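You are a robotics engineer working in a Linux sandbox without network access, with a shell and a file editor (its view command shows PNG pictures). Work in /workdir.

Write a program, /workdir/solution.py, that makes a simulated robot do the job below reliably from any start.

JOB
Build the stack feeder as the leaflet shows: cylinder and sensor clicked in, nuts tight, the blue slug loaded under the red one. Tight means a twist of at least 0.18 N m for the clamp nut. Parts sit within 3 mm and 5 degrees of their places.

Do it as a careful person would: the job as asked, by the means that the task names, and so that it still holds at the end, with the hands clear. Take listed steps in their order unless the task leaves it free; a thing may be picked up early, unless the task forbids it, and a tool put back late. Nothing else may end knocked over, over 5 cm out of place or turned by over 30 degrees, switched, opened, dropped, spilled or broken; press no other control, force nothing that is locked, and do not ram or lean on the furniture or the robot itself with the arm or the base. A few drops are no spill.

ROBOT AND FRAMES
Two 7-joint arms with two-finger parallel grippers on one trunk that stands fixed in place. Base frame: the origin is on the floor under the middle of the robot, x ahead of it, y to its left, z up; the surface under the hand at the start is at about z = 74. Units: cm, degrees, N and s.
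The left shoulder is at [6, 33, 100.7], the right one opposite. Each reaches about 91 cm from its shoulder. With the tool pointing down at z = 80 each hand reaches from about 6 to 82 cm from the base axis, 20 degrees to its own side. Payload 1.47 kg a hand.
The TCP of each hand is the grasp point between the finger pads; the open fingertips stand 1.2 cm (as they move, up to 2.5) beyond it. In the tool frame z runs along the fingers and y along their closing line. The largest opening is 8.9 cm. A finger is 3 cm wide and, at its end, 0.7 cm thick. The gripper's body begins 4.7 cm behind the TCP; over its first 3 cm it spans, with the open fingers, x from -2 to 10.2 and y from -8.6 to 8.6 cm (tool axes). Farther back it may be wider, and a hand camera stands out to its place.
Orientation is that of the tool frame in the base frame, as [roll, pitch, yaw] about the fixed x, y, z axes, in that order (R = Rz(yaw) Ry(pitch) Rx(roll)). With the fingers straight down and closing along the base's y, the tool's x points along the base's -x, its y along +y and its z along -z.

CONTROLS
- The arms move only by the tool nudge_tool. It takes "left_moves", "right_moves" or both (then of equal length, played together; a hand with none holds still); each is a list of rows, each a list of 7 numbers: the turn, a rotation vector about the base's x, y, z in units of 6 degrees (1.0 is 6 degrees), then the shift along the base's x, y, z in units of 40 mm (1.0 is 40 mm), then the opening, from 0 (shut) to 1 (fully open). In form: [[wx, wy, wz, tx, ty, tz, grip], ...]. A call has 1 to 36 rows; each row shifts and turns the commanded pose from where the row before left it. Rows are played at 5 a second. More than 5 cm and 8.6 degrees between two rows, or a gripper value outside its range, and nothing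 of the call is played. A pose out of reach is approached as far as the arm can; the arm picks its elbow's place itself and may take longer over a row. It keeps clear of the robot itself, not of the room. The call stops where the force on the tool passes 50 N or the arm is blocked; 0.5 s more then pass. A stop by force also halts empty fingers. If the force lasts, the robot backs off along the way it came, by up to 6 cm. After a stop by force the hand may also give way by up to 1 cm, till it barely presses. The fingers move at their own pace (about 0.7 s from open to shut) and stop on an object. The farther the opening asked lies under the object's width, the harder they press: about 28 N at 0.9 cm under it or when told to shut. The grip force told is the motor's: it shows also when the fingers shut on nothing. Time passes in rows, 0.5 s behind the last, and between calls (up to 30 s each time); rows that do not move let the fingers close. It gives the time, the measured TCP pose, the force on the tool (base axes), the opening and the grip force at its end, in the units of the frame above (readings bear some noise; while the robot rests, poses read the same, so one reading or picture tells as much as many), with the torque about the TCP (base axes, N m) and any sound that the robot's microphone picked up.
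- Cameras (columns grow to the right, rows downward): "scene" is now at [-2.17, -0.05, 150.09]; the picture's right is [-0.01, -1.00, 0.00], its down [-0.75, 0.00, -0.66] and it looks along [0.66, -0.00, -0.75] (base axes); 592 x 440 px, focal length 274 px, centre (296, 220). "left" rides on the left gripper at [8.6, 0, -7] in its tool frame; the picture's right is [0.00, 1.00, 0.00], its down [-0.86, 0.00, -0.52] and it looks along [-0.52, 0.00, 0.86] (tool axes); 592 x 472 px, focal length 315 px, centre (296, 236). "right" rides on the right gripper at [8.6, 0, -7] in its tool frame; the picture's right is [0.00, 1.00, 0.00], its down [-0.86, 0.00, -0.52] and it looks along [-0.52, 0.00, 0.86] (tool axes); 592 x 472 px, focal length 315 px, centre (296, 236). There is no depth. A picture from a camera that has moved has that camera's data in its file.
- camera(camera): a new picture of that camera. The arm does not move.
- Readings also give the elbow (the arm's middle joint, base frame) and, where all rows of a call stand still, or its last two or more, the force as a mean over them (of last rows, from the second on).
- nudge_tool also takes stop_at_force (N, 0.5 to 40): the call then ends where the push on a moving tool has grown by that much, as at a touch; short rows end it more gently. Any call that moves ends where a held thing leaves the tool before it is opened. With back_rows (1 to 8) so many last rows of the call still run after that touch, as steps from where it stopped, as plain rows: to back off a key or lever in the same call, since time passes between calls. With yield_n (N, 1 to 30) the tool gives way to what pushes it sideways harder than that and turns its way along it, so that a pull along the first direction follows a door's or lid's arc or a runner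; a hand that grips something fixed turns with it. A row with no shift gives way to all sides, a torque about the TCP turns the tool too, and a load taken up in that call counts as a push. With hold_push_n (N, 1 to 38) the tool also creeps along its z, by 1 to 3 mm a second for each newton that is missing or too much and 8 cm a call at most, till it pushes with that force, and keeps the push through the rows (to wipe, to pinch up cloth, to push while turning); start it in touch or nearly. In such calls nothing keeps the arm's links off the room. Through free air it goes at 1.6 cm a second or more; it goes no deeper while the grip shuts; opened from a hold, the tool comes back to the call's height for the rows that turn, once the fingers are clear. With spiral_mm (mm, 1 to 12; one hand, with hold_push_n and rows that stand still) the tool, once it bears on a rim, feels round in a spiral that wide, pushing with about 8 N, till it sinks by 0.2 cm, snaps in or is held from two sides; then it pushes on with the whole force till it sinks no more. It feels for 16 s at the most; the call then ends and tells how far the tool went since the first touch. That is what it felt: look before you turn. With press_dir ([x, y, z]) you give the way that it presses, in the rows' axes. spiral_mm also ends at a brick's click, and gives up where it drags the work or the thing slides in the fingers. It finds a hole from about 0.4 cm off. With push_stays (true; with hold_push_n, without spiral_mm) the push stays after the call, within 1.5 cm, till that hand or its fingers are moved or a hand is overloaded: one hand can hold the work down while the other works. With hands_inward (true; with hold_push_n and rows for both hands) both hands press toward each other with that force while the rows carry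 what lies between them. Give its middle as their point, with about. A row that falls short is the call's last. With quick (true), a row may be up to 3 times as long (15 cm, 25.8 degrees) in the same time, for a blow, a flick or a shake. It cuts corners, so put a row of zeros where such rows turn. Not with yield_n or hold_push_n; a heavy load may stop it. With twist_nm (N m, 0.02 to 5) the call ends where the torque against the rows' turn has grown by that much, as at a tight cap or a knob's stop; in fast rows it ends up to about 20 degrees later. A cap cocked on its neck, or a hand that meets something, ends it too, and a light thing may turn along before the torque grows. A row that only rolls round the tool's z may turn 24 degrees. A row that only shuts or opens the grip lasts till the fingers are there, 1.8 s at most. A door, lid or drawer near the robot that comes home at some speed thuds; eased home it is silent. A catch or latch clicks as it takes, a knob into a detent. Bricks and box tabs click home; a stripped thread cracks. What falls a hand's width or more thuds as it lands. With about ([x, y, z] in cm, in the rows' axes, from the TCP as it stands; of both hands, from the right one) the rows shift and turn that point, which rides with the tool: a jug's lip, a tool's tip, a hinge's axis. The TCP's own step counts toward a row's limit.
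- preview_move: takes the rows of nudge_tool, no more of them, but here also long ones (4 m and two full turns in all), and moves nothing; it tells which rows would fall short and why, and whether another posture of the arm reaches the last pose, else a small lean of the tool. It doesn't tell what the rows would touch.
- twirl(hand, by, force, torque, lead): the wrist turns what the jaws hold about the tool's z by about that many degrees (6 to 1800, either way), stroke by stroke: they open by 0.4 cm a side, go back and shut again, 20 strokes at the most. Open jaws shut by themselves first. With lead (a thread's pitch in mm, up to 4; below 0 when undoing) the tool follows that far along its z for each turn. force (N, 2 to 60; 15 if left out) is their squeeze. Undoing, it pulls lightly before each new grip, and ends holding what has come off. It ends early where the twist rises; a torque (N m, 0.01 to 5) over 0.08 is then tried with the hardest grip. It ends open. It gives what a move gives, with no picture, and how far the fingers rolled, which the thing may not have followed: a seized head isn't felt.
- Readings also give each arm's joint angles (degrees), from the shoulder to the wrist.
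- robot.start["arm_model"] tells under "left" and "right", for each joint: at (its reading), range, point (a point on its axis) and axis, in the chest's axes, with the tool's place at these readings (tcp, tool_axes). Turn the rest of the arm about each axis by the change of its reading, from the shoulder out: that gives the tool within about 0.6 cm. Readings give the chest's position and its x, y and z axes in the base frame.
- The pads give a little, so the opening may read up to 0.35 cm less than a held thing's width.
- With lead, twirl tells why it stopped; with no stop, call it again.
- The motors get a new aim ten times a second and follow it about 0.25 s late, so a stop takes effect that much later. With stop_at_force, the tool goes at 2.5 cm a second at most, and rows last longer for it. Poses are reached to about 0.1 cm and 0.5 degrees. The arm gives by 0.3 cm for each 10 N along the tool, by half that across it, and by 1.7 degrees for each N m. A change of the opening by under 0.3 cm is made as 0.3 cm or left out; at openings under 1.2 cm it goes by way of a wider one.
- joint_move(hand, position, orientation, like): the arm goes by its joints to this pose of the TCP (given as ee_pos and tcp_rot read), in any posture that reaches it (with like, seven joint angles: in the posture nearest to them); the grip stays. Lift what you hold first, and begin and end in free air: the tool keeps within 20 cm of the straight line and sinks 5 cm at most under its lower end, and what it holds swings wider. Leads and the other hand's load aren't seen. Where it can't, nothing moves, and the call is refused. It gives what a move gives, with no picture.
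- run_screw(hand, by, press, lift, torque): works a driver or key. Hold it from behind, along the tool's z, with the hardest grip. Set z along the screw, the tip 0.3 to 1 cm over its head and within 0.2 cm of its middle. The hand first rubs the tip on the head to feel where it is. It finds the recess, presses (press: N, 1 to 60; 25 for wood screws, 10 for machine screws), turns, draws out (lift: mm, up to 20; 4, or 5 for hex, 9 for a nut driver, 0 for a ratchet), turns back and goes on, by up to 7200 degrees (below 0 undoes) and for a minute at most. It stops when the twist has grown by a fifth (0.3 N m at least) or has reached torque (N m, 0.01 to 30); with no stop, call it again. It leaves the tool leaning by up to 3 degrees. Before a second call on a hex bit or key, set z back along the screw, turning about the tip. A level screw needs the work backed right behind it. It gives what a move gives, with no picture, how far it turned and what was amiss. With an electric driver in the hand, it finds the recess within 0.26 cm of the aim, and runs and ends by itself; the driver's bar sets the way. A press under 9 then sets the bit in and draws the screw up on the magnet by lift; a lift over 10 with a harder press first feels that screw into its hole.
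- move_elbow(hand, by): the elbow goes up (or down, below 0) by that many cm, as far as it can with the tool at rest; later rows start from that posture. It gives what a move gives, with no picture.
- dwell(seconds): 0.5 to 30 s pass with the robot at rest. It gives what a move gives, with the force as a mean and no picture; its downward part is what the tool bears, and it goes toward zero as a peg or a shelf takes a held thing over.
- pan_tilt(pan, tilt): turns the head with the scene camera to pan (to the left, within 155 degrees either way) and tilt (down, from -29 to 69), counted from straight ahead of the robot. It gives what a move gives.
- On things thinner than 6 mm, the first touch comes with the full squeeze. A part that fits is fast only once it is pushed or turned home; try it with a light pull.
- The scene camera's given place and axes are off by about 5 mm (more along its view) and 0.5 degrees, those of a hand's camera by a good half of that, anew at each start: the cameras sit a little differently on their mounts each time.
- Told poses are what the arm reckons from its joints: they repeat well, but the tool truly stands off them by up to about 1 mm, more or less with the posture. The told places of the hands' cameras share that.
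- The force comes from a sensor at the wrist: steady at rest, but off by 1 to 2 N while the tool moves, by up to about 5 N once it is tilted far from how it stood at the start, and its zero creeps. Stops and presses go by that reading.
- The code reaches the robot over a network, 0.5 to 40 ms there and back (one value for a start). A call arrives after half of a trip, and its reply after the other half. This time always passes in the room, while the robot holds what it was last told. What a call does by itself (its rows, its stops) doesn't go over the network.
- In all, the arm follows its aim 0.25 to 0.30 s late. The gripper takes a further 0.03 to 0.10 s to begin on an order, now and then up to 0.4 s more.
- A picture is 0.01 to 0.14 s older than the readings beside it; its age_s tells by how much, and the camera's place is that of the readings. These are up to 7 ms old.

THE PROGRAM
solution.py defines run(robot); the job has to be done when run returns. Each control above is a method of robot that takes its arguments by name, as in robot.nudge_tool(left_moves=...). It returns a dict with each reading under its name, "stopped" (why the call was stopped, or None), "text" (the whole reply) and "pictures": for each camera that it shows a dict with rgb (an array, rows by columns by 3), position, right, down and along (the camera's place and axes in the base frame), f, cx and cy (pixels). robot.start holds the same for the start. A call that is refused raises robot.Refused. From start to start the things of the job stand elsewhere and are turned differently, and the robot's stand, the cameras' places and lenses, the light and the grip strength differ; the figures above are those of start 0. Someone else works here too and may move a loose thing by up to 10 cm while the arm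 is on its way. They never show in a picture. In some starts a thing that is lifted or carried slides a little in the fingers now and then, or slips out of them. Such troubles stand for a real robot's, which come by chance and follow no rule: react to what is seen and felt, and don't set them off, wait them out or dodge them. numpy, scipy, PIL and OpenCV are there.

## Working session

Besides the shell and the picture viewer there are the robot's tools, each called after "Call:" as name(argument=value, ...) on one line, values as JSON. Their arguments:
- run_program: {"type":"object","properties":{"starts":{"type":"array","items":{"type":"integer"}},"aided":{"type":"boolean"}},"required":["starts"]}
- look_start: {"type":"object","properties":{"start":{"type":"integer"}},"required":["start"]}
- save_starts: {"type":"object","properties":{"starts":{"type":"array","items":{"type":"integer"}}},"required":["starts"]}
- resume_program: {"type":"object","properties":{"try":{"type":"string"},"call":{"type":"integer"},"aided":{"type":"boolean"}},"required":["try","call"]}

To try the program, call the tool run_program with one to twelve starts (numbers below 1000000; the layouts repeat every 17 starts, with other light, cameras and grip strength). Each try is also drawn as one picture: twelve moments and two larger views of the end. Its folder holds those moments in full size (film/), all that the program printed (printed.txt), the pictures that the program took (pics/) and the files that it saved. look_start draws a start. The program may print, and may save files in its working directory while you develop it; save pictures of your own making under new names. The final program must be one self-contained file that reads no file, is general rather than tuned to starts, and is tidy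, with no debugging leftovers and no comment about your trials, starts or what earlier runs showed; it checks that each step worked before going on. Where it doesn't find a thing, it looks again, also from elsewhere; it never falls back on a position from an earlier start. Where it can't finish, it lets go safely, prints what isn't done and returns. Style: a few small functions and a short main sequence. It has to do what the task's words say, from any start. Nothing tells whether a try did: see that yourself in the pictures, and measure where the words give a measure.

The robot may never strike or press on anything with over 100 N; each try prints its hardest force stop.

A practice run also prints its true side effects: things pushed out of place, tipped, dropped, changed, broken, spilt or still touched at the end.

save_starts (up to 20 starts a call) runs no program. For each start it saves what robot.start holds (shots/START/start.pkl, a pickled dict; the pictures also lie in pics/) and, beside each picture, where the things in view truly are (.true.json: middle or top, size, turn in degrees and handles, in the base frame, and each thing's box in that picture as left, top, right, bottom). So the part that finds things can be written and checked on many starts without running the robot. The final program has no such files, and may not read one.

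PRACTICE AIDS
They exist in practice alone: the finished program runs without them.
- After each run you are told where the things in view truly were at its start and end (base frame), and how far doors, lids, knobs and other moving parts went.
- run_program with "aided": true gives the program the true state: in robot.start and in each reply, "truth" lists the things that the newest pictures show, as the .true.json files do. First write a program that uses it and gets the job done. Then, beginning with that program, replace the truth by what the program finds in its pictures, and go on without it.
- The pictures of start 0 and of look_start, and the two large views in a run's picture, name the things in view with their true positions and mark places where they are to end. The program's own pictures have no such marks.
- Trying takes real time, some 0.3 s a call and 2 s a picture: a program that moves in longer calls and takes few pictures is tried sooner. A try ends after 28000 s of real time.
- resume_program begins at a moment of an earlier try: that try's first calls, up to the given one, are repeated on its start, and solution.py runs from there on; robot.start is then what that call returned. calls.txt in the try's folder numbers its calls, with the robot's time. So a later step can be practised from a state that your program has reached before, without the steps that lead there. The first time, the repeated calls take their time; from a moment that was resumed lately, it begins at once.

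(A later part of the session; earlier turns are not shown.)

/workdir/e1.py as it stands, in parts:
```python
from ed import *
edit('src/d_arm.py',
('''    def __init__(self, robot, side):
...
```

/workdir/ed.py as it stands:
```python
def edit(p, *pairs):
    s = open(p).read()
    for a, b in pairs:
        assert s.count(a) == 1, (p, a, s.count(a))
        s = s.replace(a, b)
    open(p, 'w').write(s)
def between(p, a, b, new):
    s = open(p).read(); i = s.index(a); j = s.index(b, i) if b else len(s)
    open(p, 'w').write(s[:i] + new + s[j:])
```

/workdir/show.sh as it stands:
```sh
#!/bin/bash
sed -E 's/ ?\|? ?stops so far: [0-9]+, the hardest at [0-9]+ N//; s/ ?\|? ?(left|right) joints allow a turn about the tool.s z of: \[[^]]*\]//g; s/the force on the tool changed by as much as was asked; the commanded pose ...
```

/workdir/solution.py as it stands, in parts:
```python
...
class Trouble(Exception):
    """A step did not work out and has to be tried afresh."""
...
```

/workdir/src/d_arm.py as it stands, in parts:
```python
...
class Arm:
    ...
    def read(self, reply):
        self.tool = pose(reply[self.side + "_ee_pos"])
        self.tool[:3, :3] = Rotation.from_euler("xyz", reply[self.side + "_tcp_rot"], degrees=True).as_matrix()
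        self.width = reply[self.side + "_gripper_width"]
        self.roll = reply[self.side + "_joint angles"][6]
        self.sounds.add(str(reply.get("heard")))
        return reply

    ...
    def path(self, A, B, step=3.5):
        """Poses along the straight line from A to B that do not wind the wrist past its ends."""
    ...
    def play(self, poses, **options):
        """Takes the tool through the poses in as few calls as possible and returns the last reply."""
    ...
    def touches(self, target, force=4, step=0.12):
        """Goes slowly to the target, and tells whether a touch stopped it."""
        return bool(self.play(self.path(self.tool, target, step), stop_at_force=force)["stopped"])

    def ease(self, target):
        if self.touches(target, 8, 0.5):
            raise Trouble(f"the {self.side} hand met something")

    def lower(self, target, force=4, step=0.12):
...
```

Call:
resume_program(try="038_start61", call=372, aided=true)

```text
start 61: the program ran to its end; ended at 1243 s after 186 calls; force stops 0; side effects: none; picture: runs/039_start61/film.png
truly, at the start (base frame, cm): feed pusher middle [58.1, 7.3, 75.1], turned -50.0 degrees; tube bridge middle [66.4, -29.7, 76.3], turned 93.0 degrees; stack tube middle [79.7, -32.7, 79.0], turned 131.0 degrees; test slug middle [54.8, -19.8, 75.2], turned 69.0 degrees; test slug middle [55.2, -37.2, 75.2], turned -164.0 degrees; feed cylinder middle [75.5, 25.9, 75.3], turned 101.0 degrees; light sensor middle [66.6, 23.3, 74.8], turned 126.0 degrees; clamp nut middle [70.5, 14.1, 75.5], turned -66.0 degrees; clamp nut middle [60.3, -13.4, 75.5], turned -63.0 degrees
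truly, at the end (base frame, cm): feed pusher middle [69.5, -6.9, 76.3], turned -90.0 degrees; tube bridge middle [69.5, -12.0, 77.5], turned 90.0 degrees; stack tube middle [79.7, -32.7, 79.0], turned 131.0 degrees; test slug middle [54.8, -19.8, 75.2], turned 69.0 degrees; test slug middle [56.9, -39.5, 75.2], turned -142.0 degrees; feed cylinder middle [69.5, 0.9, 77.2], turned -90.0 degrees; light sensor middle [73.3, -17.2, 77.4], turned -90.0 degrees; clamp nut middle [70.5, 14.1, 75.5], turned -66.0 degrees; clamp nut middle [60.3, -13.4, 75.5], turned -63.0 degrees
]
    [185 t=1241.4 nudge_tool ] right joints allow a turn about the tool's z of: [360.0, -120.0]
                                                                                                                                                                                                                                                                                                                                                                                                                                                                                                                                                                                                                                                                                                                                                                                                                                                                                                                                                                                                                                                                                                                                                                                                                                                                                                                                                                                                                                                                                                                                                                                                                                                                                                                                                                                        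                                                                                                                                                                                                                                                                                                                                                                                                                                                                                                                                                                                                                                                                                                        .
```

```bash
cd /workdir && ./show.sh 039_start61 200 | cut -c1-190 | head -90
```

```text
  sits [-0.02  0.14 -0.23] [ 1.6  0.2 -0.4] 0.15 [0. 0.]
recognised bridge [ 69.53 -11.9   77.56] [68.93 -8.02 78.72] [ 127. -128.   -0.] 0.28 [0. 0.]
recognised bridge [ 69.53 -11.9   77.56] [63.72 -6.45 76.81] [-0. 90.  0.] 0.29 [0. 0.]
recognised bridge [ 69.53 -11.9   77.56] [ 69.95 -10.01  80.22] [  1. 129. 125.] 0.34 [0. 0.]
recognised bridge [ 69.53 -11.9   77.56] [ 84.79 -13.29  78.27] [ -34.    7. -112.] 0.46 [0.22 0.33]
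recognised bridge [ 67.7  -33.77  74.  ] [ 66.93 -30.92  76.81] [ 67.  71. -67.] 0.8 [0.89 0.96]
plan bridge right False 3.5 pick lean [ 0. -0.  0.] 177.0 place lean [-0. -0. -0.] 131.0 [ 48.7 -27.3  76.8] [ 24.  88. -24.]
  before grasp [ 0.01  0.01 -0.  ] [ 0.  -0.  -0.1] 0.75 truth [ 0.02 -0.03 -0.01] tilt 90/90
  gripped 3.53 [ 0.07 -0.01  0.01] [0.3 0.  0. ]
    [35 t=912.3 nudge_tool {'stop_at_force': 8}] | stopped in row 9 (right hand): TOUCH
  in hand [-0.04 -0.01 -0.03] [0.  0.3 0. ] 0.3 SLID [ 0.28 -0.09  2.04] [-0.   0.7 -0.1] 0.67 truth [-0.01 -0.06 -0.03] tilt 90/90
    [42 t=924.1 nudge_tool {'stop_at_force': 2.5}] | stopped in row 9 (right hand): TOUCH
  set down [-0.02  0.    0.14]
TROUBLE the right hand met something
  sits [ 0.06  0.15 -0.16] [ 2.3 -0.9 -0.3] 0.15 [0. 0.]
recognised bridge [ 67.06 -33.28  76.94] [ 66.87 -30.93  76.81] [ 67.  71. -67.] 0.78 [0.96 0.9 ]
plan bridge right False 3.5 pick lean [ 0. -0.  0.] 177.0 place lean [ 0. -0.  0.] 70.0 [ 48.7 -29.9  76.8] [-24.  88.  24.]
  before grasp [ 0.07  0.   -0.  ] [-0.   0.  -0.1] 0.74 truth [-0.08 -0.01 -0.01] tilt 90/90
  gripped 3.53 [ 0.03 -0.03  0.05] [-0.2  0.1 -0. ]
    [72 t=994.8 nudge_tool ] | stopped in row 18 (right hand): the held thing left the tool
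TROUBLE stopped in row 18 (right hand): the held thing left the tool
  sits [-0.02  0.11 -0.22] [1.5 0.1 0. ] 0.14 [0. 0.]
recognised bridge [ 52.16 -29.83  82.75] [ 55.6  -29.92  78.72] [ -97. -152.    0.] 0.81 [0.81 0.8 ]
recognised bridge [ 55.6  -29.92  76.36] [ 55.62 -29.92  78.72] [-152.   97.    0.] 0.83 [0.76 0.78]
plan bridge right False 5.6 pick lean [ 13. -27.   0.] 156.0 place lean [60. -0.  0.] 303.0 [53.2 -3.1 79.4] [  0. 127. 127.]
  before grasp [ 0.04  0.07 -0.  ] [-0.   0.  -0.1] 0.87 truth [-0.06 -0.15 -0.06] tilt 180/180
  gripped 5.6 [ 0.06  0.01 -0.02] [-0.  -0.1 -0.1]
  in hand [-0.13 -0.01  0.05] [-0.1 -0.   0.2] 0.8 truth [-0.02 -0.12 -0.01] tilt 90/90
    [113 t=1082.8 nudge_tool {'stop_at_force': 2.5}] | stopped in row 12 (right hand): TOUCH
  set down [0.04 0.01 0.02]
recognised bridge [53.28 -0.74 79.42] [53.33 -3.21 79.4 ] [   1. -127. -127.] 0.79 [1. 1.]
plan bridge left False 5.6 pick lean [-60.  -1.  -0.] 124.0 place lean [ 15. -26.   0.] 76.0 [ 50.8 -11.5  74. ] [  0.   0. 120.]
  before grasp [ 0.    0.19 -0.  ] [-0.   0.  -0.2] 0.61 truth [-0.02 -0.24  0.  ] tilt 90/90
  gripped 5.6 [-0.07  0.09  0.07] [ 0.3 -0.1 -0.1]
  in hand [-0.04  0.07  0.02] [-0.   0.5  0. ] 0.29 SLID [0.57 0.08 0.56] [ 0.  -1.6 -0. ] 0.65 truth [ 0.03 -0.16 -0.07] tilt 1/2
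    [143 t=1154.6 nudge_tool {'stop_at_force': 2.5}] | stopped in row 13 (left hand): TOUCH
  set down [ 0.1  -0.03  0.03]
recognised bridge [ 50.85 -11.53  76.39] [ 50.85 -11.6   74.  ] [  0.  -0. -60.] 0.81 [0.78 0.67]
plan bridge right True 5.6 pick lean [-0. -0. -0.] 175.0 place lean [-0.  0.  0.] 198.0 [ 69.5 -11.9  75.2] [  0.   0. -90.]
  before grasp [ 0.03  0.02 -0.  ] [-0.   0.  -0.1] 0.73 truth [ 0.01 -0.02 -0.06] tilt 0/0
  gripped 5.6 [0.1  0.08 0.01] [-0.3  0.1 -0.2]
  in hand [-0.04 -0.08  0.05] [-0.  -0.2 -0. ] 0.64 truth [-0.08 -0.05  0.01] tilt 0/0
  base [ 0.   -0.05 -0.01] [-0. -0.  0.] 0.9 miss [ 0.07 -0.1  -5.54] [-0.1 -0.4 -0.1]
  in hand [-0.03 -0.   -0.01] [-0.1 -0.1 -0. ] 0.63 truth [-0.05 -0.02  0.01] tilt 0/0
  base [-0.02 -0.07 -0.02] [-0.   -0.    0.02] 0.9 miss [-0.04  0.02 -4.95] [-0.  -0.1  0.4]
    [173 t=1217.1 nudge_tool {'stop_at_force': 4}] | stopped in row 9 (right hand): TOUCH
  lowered [ 0.03 -0.01  0.01]
  sits [ 0.06  0.   -0.03] [-0.1 -0.3 -0. ] 0.77 [0.59 0.69]
                                                                                                                                                                                              
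```

```bash
cd /workdir && ./show.sh 038_start74 200 | cut -c1-190 | head -24; sed -n '40,52p' runs/038_start74/calls.txt; python sum.py 038 | cut -c1-200
```

```text
calibrated left [ 0.28  0.33 -0.04] [-0.06  0.03 -0.27] [64.57  0.23 75.2 ] 0.85
calibrated right [-0.13 -0.32 -0.1 ] [-0.12  0.51  0.2 ] [64.46  0.23 75.2 ] 0.89
===== pusher [31]
recognised pusher [48.11 14.93 74.  ] [47.87 14.74 74.  ] [-0.  0. 72.] 0.85 [0.89 0.99]
plan pusher left True 4 pick lean [-0. -0. -0.] 276.0 place lean [0. 0. 0.] 121.0 [64.5 -1.8 75.2] [  0.   0. -90.]
  before grasp [ 0.04 -0.   -0.  ] [-0.  0. -0.] 0.84 truth [-0.11  0.06 -0.  ] tilt 0/0
  gripped 4.0 [ 0.09 -0.03 -0.05] [-0.   0.3 -0. ]
    [48 t=94.1 nudge_tool {'stop_at_force': 8}] | stopped in row 4 (left hand): the held thing left the tool
TROUBLE the left hand met something [50]
  sits [ 0.08 -0.04 -0.04] [ 0.4 -0.6  0.1] 0.83 [0.94 0.99]
  sits [ 0.08 -0.03 -0.05] [ 0.6 -0.5  0.1] 0.84 [0.99 0.94]
===== cylinder [66]
recognised cylinder [84.23 13.88 74.  ] [87.15 12.02 75.3 ] [89. 12. 12.] 0.21 [0.32 1.  ]
recognised cylinder [68.07 24.78 74.  ] [67.85 25.1  75.3 ] [90.  1.  1.] 0.73 [0.81 0.98]
recognised cylinder [69.46 24.67 75.3 ] [67.85 25.11 75.3 ] [90.  1.  1.] 0.72 [0.96 0.78]
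plan cylinder left False 2.2 pick lean [22.  1.  0.] 190.0 place lean [-32. -19.  -0.] 227.0 [48.1 19.  75.8] [29.  8. 29.]
  before grasp [-0.04 -0.07 -0.  ] [ 0. -0. -0.] 0.62 truth [-0.02 -0.    0.  ] tilt 90/90
  gripped 2.19 [-0.01  0.12 -0.04] [ 0.3 -0.1 -0. ]
  in hand [-0.05  0.04  0.08] [0.8 0.4 0. ] 0.63 truth [-0.08  0.03 -0.03] tilt 30/31
    [109 t=222.5 nudge_tool {'stop_at_force': 2.5}] | stopped in row 12 (left hand): TOUCH
  set down [ 0.08 -0.07 -0.01]
recognised cylinder [49.7  19.48 76.19] [47.8  19.59 75.3 ] [-0.  0. 30.] 0.74 [0.76 0.4 ]
plan cylinder left True 2.2 pick lean [-0.  0.  0.] 228.0 place lean [0. 0. 0.] 113.0 [64.6  7.5 76.7] [  0.   0. -90.]
  before grasp [-0.02 -0.08 -0.  ] [ 0. -0. -0.] 0.76 truth [-0.07  0.1   0.03] tilt 0/0
40 79.9 s nudge_tool
41 81.0 s dwell
42 81.0 s camera
43 82.2 s nudge_tool
44 84.8 s nudge_tool
45 86.3 s nudge_tool
46 87.5 s nudge_tool
47 92.8 s nudge_tool
48 94.1 s nudge_tool
49 95.3 s nudge_tool
50 97.0 s nudge_tool
51 102.0 s nudge_tool
52 103.3 s joint_move
runs/038_start61 plans 11
  cylinder  before grasp [-0.05 0.01 -0. ] [-0. -0. -0.5] 0.01 truth [-4.62 -8.47 0. ] tilt 90/90
  cylinder TROUBLE it has been moved [120]
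  cylinder recognised cylinder [54.75 23.98 75.22] [50.7 17.39 75.3 ] [-70. -67. 67.] 0.53 [0.63 0.83]
  cylinder recognised cylinder [54.75 23.98 75.22] [50.7 17.37 75.3 ] [-70. -68. 68.] 0.53 [0.63 0.83]
  cylinder recognised cylinder [54.75 23.98 75.22] [50.71 17.35 75.24] [-69. -66. 68.] 0.55 [0.62 0.84]
  sensor    pressed [0.06 0.02 0.2 ]
  bridge   TROUBLE stopped in row 7 (right hand): the held thing left the tool
  bridge   recognised bridge [ 67.86 -21.77 84.52] [ 66.51 -26. 78.72] [-130. 124. -0.] 0.36 [0.69 0.57]
  bridge   TROUBLE stopped in row 2 (right hand): the held thing left the tool
  bridge   TROUBLE stopped in row 9 (right hand): the held thing left the tool
  bridge    sits [-0.03 -0.2 0.11] [-0.9 -0.9 -0.7] 0.2 [0.69 0.59]
  bridge   recognised bridge [ 69.58 -11.98 84.48] [71.53 -8.35 79.4 ] [ 66. -75. -75.] 0.31 [0.1 0.1]
  bridge   recognised bridge [ 69.58 -11.98 84.48] [ 65.59 -14.88 78.72] [-176. -35. -0.] 0.33 [0.54 0.7 ]
  bridge   recognised bridge [ 69.58 -11.98 84.48] [ 66.19 -16.88 80.6 ] [ 23. -116. -116.] 0.37 [0.68 0.73]
  bridge   recognised bridge [ 70.74 -13.83 74. ] [ 67.09 -11.71 76.81] [ 53. 78. -53.] 0.33 [0.65 0.74]
  bridge   recognised bridge [ 70.74 -13.83 74. ] [69.87 -9.51 79.4 ] [ 4. 125. 125.] 0.32 [0.15 0. ]
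  bridge   recognised bridge [ 70.74 -13.83 74. ] [ 67.72 -13.38 80.67] [-101. -148. -2.] 0.36 [0.77 0.61]
  bridge   recognised bridge [ 69.54 -11.91 75.2 ] [ 65.53 -14.85 78.72] [-177. -33. -0.] 0.34 [0.54 0.7 ]
  bridge   recognised bridge [ 69.54 -11.91 75.2 ] [65.34 -5.27 76.81] [-5. 90. 5.] 0.33 [0. 0.]
  bridge   recognised bridge [ 69.54 -11.91 75.2 ] [ 62.39 -14.62 80.02] [57. 84. 84.] 0.37 [0.6 0.66]
  bridge   recognised bridge [ 67.86 -21.77 84.52] [ 68.6 -17.85 78.72] [101. 149. -0.] 0.3 [0.13 0.24]
  bridge   recognised bridge [ 67.86 -21.77 84.52] [ 67.51 -14.91 76.81] [ 69. 69. -69.] 0.32 [0.25 0.16]
  bridge   recognised bridge [ 67.86 -21.77 84.52] [ 67.56 -14.71 77.6 ] [ 71. 68. -65.] 0.33 [0.36 0.19]
  bridge   recognised bridge [ 66.73 -27.02 81.02] [ 65.97 -22.22 79.4 ] [82. 44. 44.] 0.17 [0. 0.03]
  bridge   recognised bridge [ 66.73 -27.02 81.02] [ 67.99 -22.34 76.81] [-74. 66. 74.] 0.27 [0. 0.03]
  bridge   recognised bridge [ 66.73 -27.02 81.02] [ 63.99 -22.23 80.17] [70. 69. 70.] 0.27 [0. 0.15]
  bridge   recognised bridge [ 65.04 -15.14 74. ] [ 67.7 -11.43 76.81] [ 52. 79. -52.] 0.32 [0.77 0.86]
  bridge   recognised bridge [ 65.04 -15.14 74. ] [65.68 -9.41 76.81] [-19. 88. 19.] 0.31 [0.05 0.41]
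  bridge   recognised bridge [ 65.04 -15.14 74. ] [ 64.88 -11.25 80.94] [-180. -0. -1.] 0.35 [0.32 0.66]
  bridge   recognised bridge [ 73.84 -11.71 74. ] [72.36 -7.75 79.4 ] [ 70. -68. -68.] 0.3 [0.09 0.3 ]
  bridge   recognised bridge [ 73.84 -11.71 74. ] [68.89 -7.19 78.72] [-127. -127. 0.] 0.36 [0. 0.4]
  bridge   recognised bridge [ 73.84 -11.71 74. ] [68.89 -6.51 78.99] [-127. 126. 2.] 0.33 [0. 0.3]
  bridge   recognised bridge [ 71.49 -14.25 74. ] [ 67.96 -13.89 78.72] [101. 149. -0.] 0.35 [0.61 0.74]
  bridge   recognised bridge [ 71.49 -14.25 74. ] [ 67.96 -13.89 78.72] [101. 149. -0.] 0.35 [0.61 0.74]
  bridge   recognised bridge [ 71.49 -14.25 74. ] [ 67.78 -13.48 80.59] [100. 147. -2.] 0.41 [0.64 0.77]
  bridge   recognised bridge [ 73.04 -12.86 74. ] [69.08 -9.96 76.81] [-19. 88. 19.] 0.28 [0.36 0.81]
  bridge   recognised bridge [ 73.04 -12.86 74. ] [66.27 -6.11 78.72] [-180. 0. -0.] 0.36 [0. 0.09]
  bridge   recognised bridge [ 73.04 -12.86 74. ] [ 67.96 -13.82 81.17] [ 99. 147. -4.] 0.33 [0.58 0.77]
  bridge   recognised bridge [ 69.24 -14.68 74. ] [ 69.95 -12.23 78.72] [ -3. -180. -0.] 0.33 [0.37 0.62]
  bridge   recognised bridge [ 69.24 -14.68 74. ] [69.83 -7.73 78.72] [ -5. -180. -0.] 0.32 [0.08 0.54]
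  bridge   recognised bridge [ 69.24 -14.68 74. ] [ 66.45 -10.66 78.04] [ 48. 77. -51.] 0.36 [0.61 0.73]
  bridge   TROUBLE it is nowhere to be seen [498]
  bridge    sits [-0.02 -0.14 0.18] [-0.1 -1.6 -1. ] 0.18 [0.68 0.59]
  bridge   recognised bridge [ 69.58 -11.98 84.48] [ 65.55 -14.85 78.72] [-33. 177. 0.] 0.34 [0.55 0.68]
  bridge   recognised bridge [ 69.58 -11.98 84.48] [65.35 -5.3 76.81] [-5. 90. 5.] 0.33 [0. 0.]
runs/038_start62 plans 12
  sensor    in hand [ 0.02 -0.05 -0.02] [ 0. 0. -0.] 0.73 SLID [ 0.07 -0.06 -0.07] [ 0. -0. -0.] 0.83 truth [-0.17 -0.08 -0.01] tilt 0/0
  bridge    pressed [ 0.01 0.04 -0.08]
  red slug The stack feeder is built.
runs/038_start68 plans 14
            in hand [ 0.03 -0.04 -0. ] [-0.1 0.2 -0. ] 0.4 SLID [-0.14 -0.03 1.61] [-0.1 0.2 -0. ] 0.84 truth [-0.13 -0.06 0.01] tilt 1/0
  cylinder  before grasp [ 0.08 -0.09 -0. ] [-0. -0. -0.] 0.04 truth [-5.47 -5.21 0.03] tilt 0/0
  cylinder TROUBLE it has been moved [144]
  cylinder recognised cylinder [50.34 25.53 76.17] [44.45 21.93 75.3 ] [-82. 43. -43.] 0.29 [0.33 0.63]
  cylinder recognised cylinder [50.34 25.53 76.17] [45.85 19.25 75.68] [45. 95. 98.] 0.34 [0.42 0.81]
  sensor    before grasp [ 0.02 -0.12 -0. ] [-0. -0. -2.2] 0.77 truth [ 0.01 0.1 -0.02] tilt 0/0
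  tube     TROUBLE stopped in row 12 (right hand): the held thing left the tool
  tube      sits [ 0.18 -0.01 -0.11] [ 0.5 -2.5 -0.2] 0.34 [0. 0.]
  tube     recognised tube [60.05 -8.34 89.24] [ 56.5 -12.47 74. ] [-0. -0. 83.] 0.34 [0.94 0.39]
  blue slu  outlet 0.26 0.09
  blue slu  outlet 0.24 0.084
  red slug  outlet 0.26 0.08
  red slug  pushed [ 0.06 0.05 -0.05]
  red slug  pushed [ 0.05 0.06 -0.05]
  red slug  pushed [ 0.05 0.04 -0.04]
  red slug The stack feeder is built.
runs/038_start70 plans 12
  bridge    pressed [ 0.07 -0. -0.03]
  blue slu  outlet 0.16 0.075
  blue slu  outlet 0.16 0.074
  red slug The stack feeder is built.
runs/038_start71 plans 11
  pusher    pressed [-0.03 0.08 0.01]
  red slug The stack feeder is built.
runs/038_start72 plans 13
  sensor    in hand [0.03 0.06 0.01] [-0. -0.2 0. ] 0.41 SLID [-0.36 0.05 0.59] [-0. 0.2 -0. ] 0.66 truth [-0.02 -0.11 0.33] tilt 2/0
  sensor    set down [ 0.01 -0. -0.34]
  sensor   TROUBLE stopped in row 18 (left hand): the held thing left the tool
  sensor    sits [-0.05 0.05 -0.53] [-1.2 4.6 0.4] 0.38 [0. 0.]
  sensor   recognised sensor [ 63.14 -12.16 84.08] [ 63.25 -14.43 75.01] [-72. 68. 72.] 0.44 [0. 0.]
  sensor   recognised sensor [ 63.14 -12.16 84.08] [ 63.4 -14.57 74.84] [ 2. -126. -126.] 0.47 [0. 0.]
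  sensor   recognised sensor [ 59.39 -12.65 76.22] [ 59.86 -11.13 75.01] [ 67. 71. -67.] 0.45 [0.87 0.74]
  sensor   recognised sensor [ 59.39 -12.65 76.22] [ 59.85 -11.13 75.01] [ 66. 71. -66.] 0.45 [0.86 0.74]
  sensor    in hand [ 0.07 -0.08 0.06] [-0. 0.2 0. ] 0.62 SLID [ 0.32 -0.08 -0.16] [-0. 0.3 0. ] 0.75 truth [-0.01 -0.01 -0.13] tilt 1/0
  sensor    pressed [0.1 0.05 0.2 ]
  bridge    pressed [ 0.1 -0. -0.03]
  red slug The stack feeder is built.
runs/038_start73 plans 12
  pusher    before grasp [ 0.02 0.02 -0. ] [-0. 0. -0.1] 0.01 truth [ 6.62 -1.04 0. ] tilt 0/0
  pusher   TROUBLE it has been moved [45]
  cylinder  pressed [0.04 0.02 0.42]
  sensor    pressed [0.09 0.01 0.2 ]
  red slug The stack feeder is built.
runs/038_start74 plans 13
  pusher   TROUBLE the left hand met something [50]
  cylinder recognised cylinder [84.23 13.88 74. ] [87.15 12.02 75.3 ] [89. 12. 12.] 0.21 [0.32 1. ]
  cylinder TROUBLE stopped in row 3 (left hand): the held thing left the tool
  blue slu  outlet 0.18 0.061
  blue slu  outlet 0.18 0.062
  red slug  outlet 0.24 0.07
  red slug  pushed [ 0.19 0.08 -0.03]
  red slug  pushed [ 0.16 0.07 -0.04]
  red slug  pushed [ 0.1 0.06 -0.07]
  red slug  pushed [ 0.1 0.06 -0.07]
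  red slug The stack feeder is built.
runs/038_start75 plans 11
  pusher    pressed [-0.01 -0.02 0.07]
  red slug  outlet 0.18 0.075
  red slug The stack feeder is built.
runs/038_start76 plans 12
  sensor    in hand [0.03 0.05 0.03] [ 0. 0.2 -0. ] 0.5 SLID [-0.04 0.05 0.22] [ 0. 2.5 -0. ] 0.81 truth [-0.03 0.16 -0.01] tilt 3/2
  bridge    in hand [ 0.15 -0.1 0.06] [-0. 0. 0.1] 0.33 SLID [-0.09 0.04 0.79] [ 0. 0.7 -0.1] 0.61 truth [0.09 0.06 0.15] tilt 1/1
  red slug The stack feeder is built.
runs/038_start77 plans 12
  bridge    pressed [ 0.05 -0.01 -0.04]
  tube      in hand [-0.01 0.09 0.03] [-0. -0.1 -0. ] 0.56 SLID [0.01 0.09 0.9 ] [-0. -0.3 -0. ] 0.84 truth [ 0.05 0.12 -0.04] tilt 0/0
  red slug The stack feeder is built.
runs/038_start86 plans 13
  pusher    before grasp [-0.05 -0. 0. ] [-0. -0. -0.] 0.02 truth [ 3.57 7.95 -0. ] tilt 0/0
  pusher   TROUBLE it has been moved [44]
  red slug The stack feeder is built.
```

```bash
cd /workdir && cat > e3.py <<'EOF'
from ed import *
edit('src/d_arm.py', ('''        """Goes slowly to the target, and tells whether a touch stopped it."""
        return bool(self.play(self.path(self.tool, target, step), stop_at_force=force)["stopped"])

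    def ease(self, target):
        if self.touches(target, 8, 0.5):
            raise Trouble(f"the {self.side} hand met something")
''', '''        """Goes slowly to the target; returns what stopped it, if anything did."""
        return self.play(self.path(self.tool, target, step), stop_at_force=force)["stopped"]

    def ease(self, target):
        stopped = self.touches(target, 8, 0.5)
        if stopped:
            raise Trouble(stopped)
'''))
EOF
python e3.py && cat src/*.py x_dev.py > solution.py && python -c "import ast;ast.parse(open('solution.py').read())"
```

```text
(no output)
```

Call:
run_program(starts=[100,101,102,103,104,105,106,107,108,109,110,111], aided=true)

```text
start 100: the program ran to its end; ended at 1187 s after 456 calls; force stops 0; side effects: none; picture: runs/040_start100/film.png
truly, at the start (base frame, cm): feed pusher middle [45.8, 25.3, 75.1], turned 152.0 degrees; tube bridge middle [59.2, -18.4, 76.3], turned 106.0 degrees; stack tube middle [75.0, -25.4, 79.0], turned -127.0 degrees; test slug middle [48.2, 2.9, 75.2], turned -170.0 degrees; test slug middle [69.2, -11.2, 75.2], turned -95.0 degrees; feed cylinder middle [55.4, 35.8, 75.3], turned -44.0 degrees; light sensor middle [39.6, 20.2, 74.8], turned -177.0 degrees; clamp nut middle [49.1, -16.5, 75.5], turned 108.0 degrees; clamp nut middle [40.6, -1.3, 75.5], turned -57.0 degrees; camera tray middle [56.5, -49.5, 75.7], turned -90.0 degrees
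truly, at the end (base frame, cm): feed pusher middle [59.5, 3.3, 76.3], turned -90.0 degrees; tube bridge middle [59.5, -2.0, 77.5], turned 90.0 degrees; stack tube middle [59.5, -2.0, 83.7], turned -99.0 degrees; test slug middle [59.6, -2.0, 76.4], turned 174.0 degrees; feed cylinder middle [59.5, 10.9, 77.2], turned -90.0 degrees; light sensor middle [63.3, -7.2, 77.4], turned -89.0 degrees; clamp nut middle [55.3, -2.0, 80.2], turned 88.0 degrees; clamp nut middle [63.7, -2.0, 80.2], turned -90.0 degrees; camera tray middle [56.5, -49.5, 75.7], turned -90.0 degrees
.
    [455 t=1182.0 nudge_tool ] right joints allow a turn about the tool's z of: [140.0, -360.0]
                                                                                                                                                                                                                                                                                                                                                                                                                                                                                                                                                                                                                                                                                                                                                                                                                                                                                                                                                                                                                                                                                                                                                                                                                                                                                                                                                                                                                                                                                                                                                                                                                                                                                                                                                                                            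                                                                                                                                                                                                                                                                                                                                                                                                                                                                                                                                                                                                                                                                                                    .

start 101: the program ran to its end; ended at 1424 s after 551 calls; force stops 0; side effects: none; picture: runs/040_start101/film.png
truly, at the start (base frame, cm): feed pusher middle [54.3, 15.7, 75.1], turned -86.0 degrees; tube bridge middle [63.2, -24.3, 76.3], turned -117.0 degrees; stack tube middle [59.2, -9.5, 79.0], turned 178.0 degrees; test slug middle [61.3, 25.4, 75.2], turned 0.0 degrees; test slug middle [55.0, 7.0, 75.2], turned 46.0 degrees; feed cylinder middle [61.4, 43.3, 75.3], turned -25.0 degrees; light sensor middle [68.2, 30.0, 74.8], turned 77.0 degrees; clamp nut middle [69.7, -12.3, 75.5], turned 55.0 degrees; clamp nut middle [49.8, -17.5, 75.5], turned 127.0 degrees
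truly, at the end (base frame, cm): feed pusher middle [69.5, 8.2, 76.3], turned -90.0 degrees; tube bridge middle [69.5, 3.0, 77.5], turned -90.0 degrees; stack tube middle [69.5, 3.0, 83.7], turned -170.0 degrees; test slug middle [69.4, 3.1, 78.9], turned 58.0 degrees; feed cylinder middle [69.5, 15.9, 77.2], turned -90.0 degrees; light sensor middle [73.3, -2.2, 77.4], turned -90.0 degrees; clamp nut middle [73.7, 3.0, 80.2], turned 61.0 degrees; clamp nut middle [65.3, 3.0, 80.2], turned 105.0 degrees; camera tray middle [66.5, -44.5, 75.7], turned -90.0 degrees
.
    [550 t=1418.8 nudge_tool ] right joints allow a turn about the tool's z of: [140.0, -360.0]
                                                                                                                                                                                                                                                                                                                                                                                                                                                                                                                                                                                                                                                                                                                                                                                                                                                                                                                                                                                                                                                                                                                                                                                                                                                                                                                                                                                                                                                                                                                                                                                                                                                                                                                                                                                                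                                                                                                                                                                                                                                                                                                                                                                                                                                                                                                                                                                                                                                                                                                .

start 102: the program ran to its end; ended at 1225 s after 477 calls; force stops 0; side effects: none; picture: runs/040_start102/film.png
truly, at the start (base frame, cm): feed pusher middle [47.7, 14.4, 75.1], turned 74.0 degrees; tube bridge middle [71.5, -18.1, 76.3], turned 166.0 degrees; stack tube middle [73.9, -1.7, 79.0], turned 131.0 degrees; test slug middle [46.8, 0.7, 75.2], turned -3.0 degrees; test slug middle [54.9, -29.9, 75.2], turned 12.0 degrees; feed cylinder middle [63.0, 33.1, 75.3], turned 179.0 degrees; light sensor middle [53.0, -10.1, 74.8], turned 16.0 degrees; clamp nut middle [52.7, -22.0, 75.5], turned 2.0 degrees; clamp nut middle [53.5, 5.6, 75.5], turned 64.0 degrees
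truly, at the end (base frame, cm): feed pusher middle [64.5, 3.2, 76.3], turned -90.0 degrees; tube bridge middle [64.5, -2.0, 77.5], turned 90.0 degrees; stack tube middle [64.4, -2.0, 83.7], turned 117.0 degrees; test slug middle [64.4, -1.9, 76.4], turned -27.0 degrees; test slug middle [64.5, -2.0, 78.9], turned 78.0 degrees; feed cylinder middle [64.5, 10.9, 77.2], turned -90.0 degrees; light sensor middle [68.3, -7.2, 77.4], turned -89.0 degrees; clamp nut middle [68.7, -2.0, 80.2], turned -22.0 degrees; clamp nut middle [60.3, -2.0, 80.2], turned 54.0 degrees; camera tray middle [61.5, -49.5, 75.7], turned -90.0 degrees
.
    [476 t=1219.7 nudge_tool ] right joints allow a turn about the tool's z of: [150.0, -360.0]
                                                                                                                                                                                                                                                                                                                                                                                                                                                                                                                                                                                                                                                                                                                                                                                                                                                                                                                                                                                                                                                                                                                                                                                                                                                                                                                                                                                                                                                                                                                                                                                                                                                                                                                                  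                                                                                                                                                                                                                                                                                                                                                                                                                                                                                                                                                                                                                                                                                                                                                              .

start 103: the program ran to its end; ended at 1329 s after 521 calls; force stops 0; side effects: none; picture: runs/040_start103/film.png
truly, at the start (base frame, cm): feed pusher middle [52.9, -11.8, 75.1], turned 1.0 degrees; tube bridge middle [59.5, -30.8, 76.3], turned -8.0 degrees; stack tube middle [75.2, -32.6, 79.0], turned 100.0 degrees; test slug middle [51.3, -23.3, 75.2], turned -136.0 degrees; test slug middle [64.4, -16.6, 75.2], turned 42.0 degrees; feed cylinder middle [83.1, 22.1, 75.3], turned -27.0 degrees; light sensor middle [62.3, 29.9, 74.8], turned -59.0 degrees; clamp nut middle [72.8, -26.1, 75.5], turned -19.0 degrees; clamp nut middle [59.1, 9.9, 75.5], turned 67.0 degrees
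truly, at the end (base frame, cm): feed pusher middle [69.5, -1.7, 76.3], turned -90.0 degrees; tube bridge middle [69.5, -7.0, 77.5], turned -90.0 degrees; stack tube middle [69.5, -7.0, 83.7], turned 124.0 degrees; test slug middle [69.5, -6.9, 78.9], turned 39.0 degrees; feed cylinder middle [69.5, 5.9, 77.2], turned -90.0 degrees; light sensor middle [73.3, -12.2, 77.4], turned -89.0 degrees; clamp nut middle [65.3, -7.0, 80.2], turned 52.0 degrees; clamp nut middle [73.7, -7.0, 80.2], turned 37.0 degrees; camera tray middle [66.5, -54.5, 75.7], turned -90.0 degrees
.
    [520 t=1323.6 nudge_tool ] right joints allow a turn about the tool's z of: [150.0, -360.0]
                                                                                                                                                                                                                                                                                                                                                                                                                                                                                                                                                                                                                                                                                                                                                                                                                                                                                                                                                                                                                                                                                                                                                                                                                                                                                                                                                                                                                                                                                                                                                                                                                                                                                                                                                                                            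                                                                                                                                                                                                                                                                                                                                                                                                                                                                                                                                                                                                                                                                                                    .

start 104: the program ran to its end; ended at 1311 s after 509 calls; force stops 0; side effects: none; picture: runs/040_start104/film.png
truly, at the start (base frame, cm): feed pusher middle [50.8, 35.0, 75.1], turned -2.0 degrees; tube bridge middle [69.1, -34.2, 76.3], turned -89.0 degrees; stack tube middle [49.7, -22.4, 79.0], turned -177.0 degrees; test slug middle [47.1, 0.9, 75.2], turned -62.0 degrees; test slug middle [41.5, -23.3, 75.2], turned 24.0 degrees; feed cylinder middle [45.9, 14.3, 75.3], turned 44.0 degrees; light sensor middle [37.5, 24.0, 74.8], turned -176.0 degrees; clamp nut middle [39.6, -6.5, 75.5], turned 35.0 degrees; clamp nut middle [73.1, -16.8, 75.5], turned 35.0 degrees
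truly, at the end (base frame, cm): feed pusher middle [59.5, -1.8, 76.3], turned -90.0 degrees; tube bridge middle [59.5, -7.0, 77.5], turned -90.0 degrees; stack tube middle [59.6, -6.9, 83.7], turned -167.0 degrees; test slug middle [59.5, -7.0, 76.4], turned -75.0 degrees; test slug middle [59.5, -7.0, 78.9], turned 10.0 degrees; feed cylinder middle [59.5, 5.9, 77.2], turned -90.0 degrees; light sensor middle [63.3, -12.2, 77.4], turned -90.0 degrees; clamp nut middle [63.7, -7.0, 80.2], turned 2.0 degrees; clamp nut middle [55.3, -7.0, 80.2], turned 22.0 degrees; camera tray middle [56.5, -54.5, 75.7], turned -90.0 degrees
.
    [508 t=1306.2 nudge_tool ] right joints allow a turn about the tool's z of: [150.0, -360.0]
                                                                                                                                                                                                                                                                                                                                                                                                                                                                                                                                                                                                                                                                                                                                                                                                                                                                                                                                                                                                                                                                                                                                                                                                                                                                                                                                                                                                                                                                                                                                                                                                                                                                                                                                 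                                                                                                                                                                                                                                                                                                                                                                                                                                                                                                                                                                                                                                                                                                                                                               .

start 105: the program ran to its end; ended at 1152 s after 453 calls; force stops 0; side effects: none; picture: runs/040_start105/film.png
truly, at the start (base frame, cm): feed pusher middle [65.6, 21.4, 75.1], turned 85.0 degrees; tube bridge middle [73.4, -23.7, 76.3], turned 139.0 degrees; stack tube middle [61.8, -36.9, 79.0], turned -42.0 degrees; test slug middle [52.9, -23.5, 75.2], turned 108.0 degrees; test slug middle [52.0, -14.8, 75.2], turned -24.0 degrees; feed cylinder middle [50.8, 22.6, 75.3], turned -178.0 degrees; light sensor middle [54.2, 2.4, 74.8], turned -11.0 degrees; clamp nut middle [50.0, 14.0, 75.5], turned -101.0 degrees; clamp nut middle [51.7, -33.8, 75.5], turned 68.0 degrees; leaflet middle [82.4, 7.9, 87.3], turned -92.0 degrees
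truly, at the end (base frame, cm): feed pusher middle [64.6, -6.8, 76.3], turned -90.0 degrees; tube bridge middle [64.6, -12.0, 77.5], turned 90.0 degrees; stack tube middle [64.5, -12.0, 83.7], turned -4.0 degrees; test slug middle [64.7, -11.8, 76.4], turned 117.0 degrees; test slug middle [64.5, -11.9, 78.9], turned -15.0 degrees; feed cylinder middle [64.5, 0.9, 77.2], turned -90.0 degrees; light sensor middle [68.3, -17.2, 77.4], turned -90.0 degrees; clamp nut middle [60.3, -12.0, 80.2], turned -144.0 degrees; camera tray middle [61.5, -59.5, 75.7], turned -90.0 degrees
.
    [452 t=1147.7 nudge_tool ] right joints allow a turn about the tool's z of: [150.0, -360.0]
                                                                                                                                                                                                                                                                                                                                                                                                                                                                                                                                                                                                                                                                                                                                                                                                                                                                                                                                                                                                                                                                                                                                                                                                                                                                                                                                                                                                                                                                                                                                                                                                                                                                                                                                                                                     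                                                                                                                                                                                                                                                                                                                                                                                                                                                                                                                                                                                                                                                                                                           .

start 106: the program ran to its end; ended at 1254 s after 498 calls; force stops 0; side effects: none; picture: runs/040_start106/film.png
truly, at the start (base frame, cm): feed pusher middle [50.4, 34.8, 75.1], turned 80.0 degrees; tube bridge middle [52.6, -22.0, 76.3], turned -124.0 degrees; stack tube middle [70.8, -31.9, 79.0], turned -166.0 degrees; test slug middle [42.1, 9.2, 75.2], turned -137.0 degrees; test slug middle [40.2, -28.1, 75.2], turned -131.0 degrees; feed cylinder middle [56.0, 23.9, 75.3], turned 168.0 degrees; light sensor middle [46.1, 17.1, 74.8], turned -20.0 degrees; clamp nut middle [38.9, 20.1, 75.5], turned -13.0 degrees; clamp nut middle [40.1, -1.0, 75.5], turned -86.0 degrees
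truly, at the end (base frame, cm): feed pusher middle [59.6, -1.8, 76.3], turned -90.0 degrees; tube bridge middle [59.5, -7.0, 77.5], turned -90.0 degrees; stack tube middle [59.5, -6.9, 83.7], turned -143.0 degrees; test slug middle [59.4, -7.1, 76.4], turned -148.0 degrees; test slug middle [59.6, -7.0, 78.9], turned -120.0 degrees; feed cylinder middle [59.5, 5.9, 77.2], turned -90.0 degrees; light sensor middle [63.3, -12.2, 77.4], turned -90.0 degrees; clamp nut middle [55.3, -7.0, 80.2], turned -119.0 degrees; camera tray middle [56.5, -54.5, 75.7], turned -90.0 degrees
.
    [497 t=1249.2 nudge_tool ] right joints allow a turn about the tool's z of: [150.0, -360.0]
                                                                                                                                                                                                                                                                                                                                                                                                                                                                                                                                                                                                                                                                                                                                                                                                                                                                                                                                                                                                                                                                                                                                                                                                                                                                                                                                                                                                                                                                                                                                                                                                                                                                                                                                                                                     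                                                                                                                                                                                                                                                                                                                                                                                                                                                                                                                                                                                                                                                                                                           .

start 107: the program ran to its end; ended at 1223 s after 463 calls; force stops 0; side effects: none; picture: runs/040_start107/film.png
truly, at the start (base frame, cm): feed pusher middle [46.2, 34.0, 75.1], turned -66.0 degrees; tube bridge middle [47.4, 1.8, 76.3], turned 82.0 degrees; stack tube middle [57.4, -26.3, 79.0], turned -54.0 degrees; test slug middle [77.6, 11.4, 75.2], turned -42.0 degrees; test slug middle [58.8, -9.3, 75.2], turned 20.0 degrees; feed cylinder middle [61.6, 32.8, 75.3], turned -131.0 degrees; light sensor middle [54.0, 14.6, 74.8], turned 147.0 degrees; clamp nut middle [50.0, -13.0, 75.5], turned -171.0 degrees; clamp nut middle [45.2, -6.2, 75.5], turned -134.0 degrees
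truly, at the end (base frame, cm): feed pusher middle [64.5, 8.2, 76.3], turned -90.0 degrees; tube bridge middle [64.6, 3.0, 77.5], turned 90.0 degrees; stack tube middle [64.5, 3.0, 83.7], turned -35.0 degrees; test slug middle [64.5, 3.0, 78.9], turned 35.0 degrees; feed cylinder middle [64.5, 15.9, 77.2], turned -90.0 degrees; light sensor middle [68.3, -2.2, 77.4], turned -91.0 degrees; clamp nut middle [60.3, 3.0, 80.2], turned 164.0 degrees; clamp nut middle [68.7, 3.0, 80.2], turned -127.0 degrees; camera tray middle [61.5, -44.5, 75.7], turned -90.0 degrees
.
    [462 t=1218.3 nudge_tool ] right joints allow a turn about the tool's z of: [140.0, -360.0]
                                                                                                                                                                                                                                                                                                                                                                                                                                                                                                                                                                                                                                                                                                                                                                                                                                                                                                                                                                                                                                                                                                                                                                                                                                                                                                                                                                                                                                                                                                                                                                                                                                                                                                                                                                                                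                                                                                                                                                                                                                                                                                                                                                                                                                                                                                                                                                                                                                                                                                                .

start 108: the program ran to its end; ended at 1270 s after 494 calls; force stops 0; side effects: none; picture: runs/040_start108/film.png
truly, at the start (base frame, cm): feed pusher middle [47.8, 14.8, 75.1], turned 72.0 degrees; tube bridge middle [49.6, -9.1, 76.3], turned -17.0 degrees; stack tube middle [68.0, -21.0, 79.0], turned 114.0 degrees; test slug middle [56.9, -32.3, 75.2], turned -169.0 degrees; test slug middle [64.2, -30.1, 75.2], turned -27.0 degrees; feed cylinder middle [69.4, 24.6, 75.3], turned 2.0 degrees; light sensor middle [68.7, 38.8, 74.8], turned 133.0 degrees; clamp nut middle [51.0, -18.8, 75.5], turned 144.0 degrees; clamp nut middle [61.0, -19.5, 75.5], turned 114.0 degrees
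truly, at the end (base frame, cm): feed pusher middle [64.5, -1.8, 76.3], turned -90.0 degrees; tube bridge middle [64.5, -7.0, 77.5], turned -90.0 degrees; stack tube middle [64.6, -6.9, 83.7], turned 133.0 degrees; feed cylinder middle [64.5, 5.9, 77.2], turned -90.0 degrees; light sensor middle [68.3, -12.2, 77.4], turned -90.0 degrees; clamp nut middle [68.7, -7.0, 80.2], turned 117.0 degrees; clamp nut middle [60.3, -7.0, 80.2], turned 131.0 degrees; camera tray middle [61.5, -54.5, 75.7], turned -90.0 degrees
.
    [493 t=1265.2 nudge_tool ] right joints allow a turn about the tool's z of: [150.0, -360.0]
                                                                                                                                                                                                                                                                                                                                                                                                                                                                                                                                                                                                                                                                                                                                                                                                                                                                                                                                                                                                                                                                                                                                                                                                                                                                                                                                                                                                                                                                                                                                                                                                                                                                                                                                                                                                                                                    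                                                                                                                                                                                                                                                                                                                                                                                                                                                                                                                                                                                                                                            .

start 109: the program ran to its end; ended at 1261 s after 480 calls; force stops 0; side effects: none; picture: runs/040_start109/film.png
truly, at the start (base frame, cm): feed pusher middle [44.6, 11.5, 75.1], turned -35.0 degrees; tube bridge middle [53.7, -15.4, 76.3], turned -51.0 degrees; stack tube middle [65.2, -14.7, 79.0], turned -28.0 degrees; test slug middle [46.5, -2.6, 75.2], turned 111.0 degrees; test slug middle [40.3, 19.2, 75.2], turned -70.0 degrees; feed cylinder middle [57.0, 31.2, 75.3], turned 17.0 degrees; light sensor middle [46.7, 24.3, 74.8], turned -44.0 degrees; clamp nut middle [66.6, -7.7, 75.5], turned 68.0 degrees; clamp nut middle [39.8, -16.5, 75.5], turned -158.0 degrees; camera tray middle [56.5, -44.5, 75.7], turned -90.0 degrees
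truly, at the end (base frame, cm): feed pusher middle [59.5, 8.2, 76.3], turned -90.0 degrees; tube bridge middle [59.5, 3.0, 77.5], turned -90.0 degrees; stack tube middle [59.5, 3.0, 83.7], turned -11.0 degrees; test slug middle [59.5, 3.0, 78.9], turned -48.0 degrees; feed cylinder middle [59.5, 15.9, 77.2], turned -90.0 degrees; light sensor middle [63.3, -2.2, 77.4], turned -90.0 degrees; clamp nut middle [55.3, 3.0, 80.2], turned 1.0 degrees; clamp nut middle [63.7, 3.0, 80.2], turned 174.0 degrees; camera tray middle [56.5, -44.5, 75.7], turned -90.0 degrees
.
    [479 t=1256.5 nudge_tool ] right joints allow a turn about the tool's z of: [140.0, -360.0]
                                                                                                                                                                                                                                                                                                                                                                                                                                                                                                                                                                                                                                                                                                                                                                                                                                                                                                                                                                                                                                                                                                                                                                                                                                                                                                                                                                                                                                                                                                                                                                                                                                                                                                                                                                                                 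                                                                                                                                                                                                                                                                                                                                                                                                                                                                                                                                                                                                                                                                                               .

start 110: the program ran to its end; ended at 1250 s after 492 calls; force stops 0; side effects: none; picture: runs/040_start110/film.png
truly, at the start (base frame, cm): feed pusher middle [48.7, 12.1, 75.1], turned -153.0 degrees; tube bridge middle [60.5, -24.9, 76.3], turned 102.0 degrees; stack tube middle [49.2, -18.5, 79.0], turned 94.0 degrees; test slug middle [47.8, -26.5, 75.2], turned -56.0 degrees; test slug middle [48.4, -6.4, 75.2], turned 159.0 degrees; feed cylinder middle [72.7, 21.0, 75.3], turned 50.0 degrees; light sensor middle [48.8, 5.3, 74.8], turned 39.0 degrees; clamp nut middle [54.4, 1.5, 75.5], turned -30.0 degrees; clamp nut middle [71.1, -19.0, 75.5], turned -24.0 degrees
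truly, at the end (base frame, cm): feed pusher middle [64.5, -1.8, 76.3], turned -90.0 degrees; tube bridge middle [64.5, -7.0, 77.5], turned 90.0 degrees; stack tube middle [64.5, -7.0, 83.7], turned 99.0 degrees; test slug middle [64.6, -7.0, 78.9], turned 147.0 degrees; feed cylinder middle [64.5, 5.9, 77.2], turned -90.0 degrees; light sensor middle [68.3, -12.2, 77.4], turned -90.0 degrees; clamp nut middle [68.7, -7.0, 80.2], turned -72.0 degrees; clamp nut middle [60.3, -7.0, 80.2], turned -41.0 degrees; camera tray middle [61.5, -54.5, 75.7], turned -90.0 degrees
.
    [491 t=1245.6 nudge_tool ] right joints allow a turn about the tool's z of: [150.0, -360.0]
                                                                                                                                                                                                                                                                                                                                                                                                                                                                                                                                                                                                                                                                                                                                                                                                                                                                                                                                                                                                                                                                                                                                                                                                                                                                                                                                                                                                                                                                                                                                                                                                                                                                                                                                                                                           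                                                                                                                                                                                                                                                                                                                                                                                                                                                                                                                                                                                                                                                                                                     .

start 111: the program ran to its end; ended at 1291 s after 497 calls; force stops 0; side effects: none; picture: runs/040_start111/film.png
truly, at the start (base frame, cm): feed pusher middle [73.5, 28.5, 75.1], turned -45.0 degrees; tube bridge middle [62.6, -12.7, 76.3], turned 20.0 degrees; stack tube middle [75.0, -14.6, 79.0], turned 125.0 degrees; test slug middle [53.6, 12.2, 75.2], turned -94.0 degrees; test slug middle [53.8, 0.2, 75.2], turned 65.0 degrees; feed cylinder middle [59.1, 42.0, 75.3], turned 169.0 degrees; light sensor middle [46.9, 17.8, 74.8], turned 128.0 degrees; clamp nut middle [57.8, 29.2, 75.5], turned 95.0 degrees; clamp nut middle [75.5, -7.1, 75.5], turned 84.0 degrees
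truly, at the end (base frame, cm): feed pusher middle [64.5, 8.2, 76.3], turned -90.0 degrees; tube bridge middle [64.6, 3.0, 77.5], turned 90.0 degrees; stack tube middle [64.6, 3.0, 83.7], turned 123.0 degrees; test slug middle [64.5, 3.0, 78.9], turned 62.0 degrees; feed cylinder middle [64.5, 15.9, 77.2], turned -90.0 degrees; light sensor middle [68.3, -2.2, 77.4], turned -90.0 degrees; clamp nut middle [60.3, 3.0, 80.2], turned 58.0 degrees; clamp nut middle [68.7, 3.0, 80.2], turned 17.0 degrees; camera tray middle [61.5, -44.5, 75.7], turned -90.0 degrees
.
    [496 t=1285.9 nudge_tool ] right joints allow a turn about the tool's z of: [140.0, -360.0]
                                                                                                                                                                                                                                                                                                                                                                                                                                                                                                                                                                                                                                                                                                                                                                                                                                                                                                                                                                                                                                                                                                                                                                                                                                                                                                                                                                                                                                                                                                                                                                                                                                                                                                                                                                                                   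                                                                                                                                                                                                                                                                                                                                                                                                                                                                                                                                                                                                                                                                                             .
```

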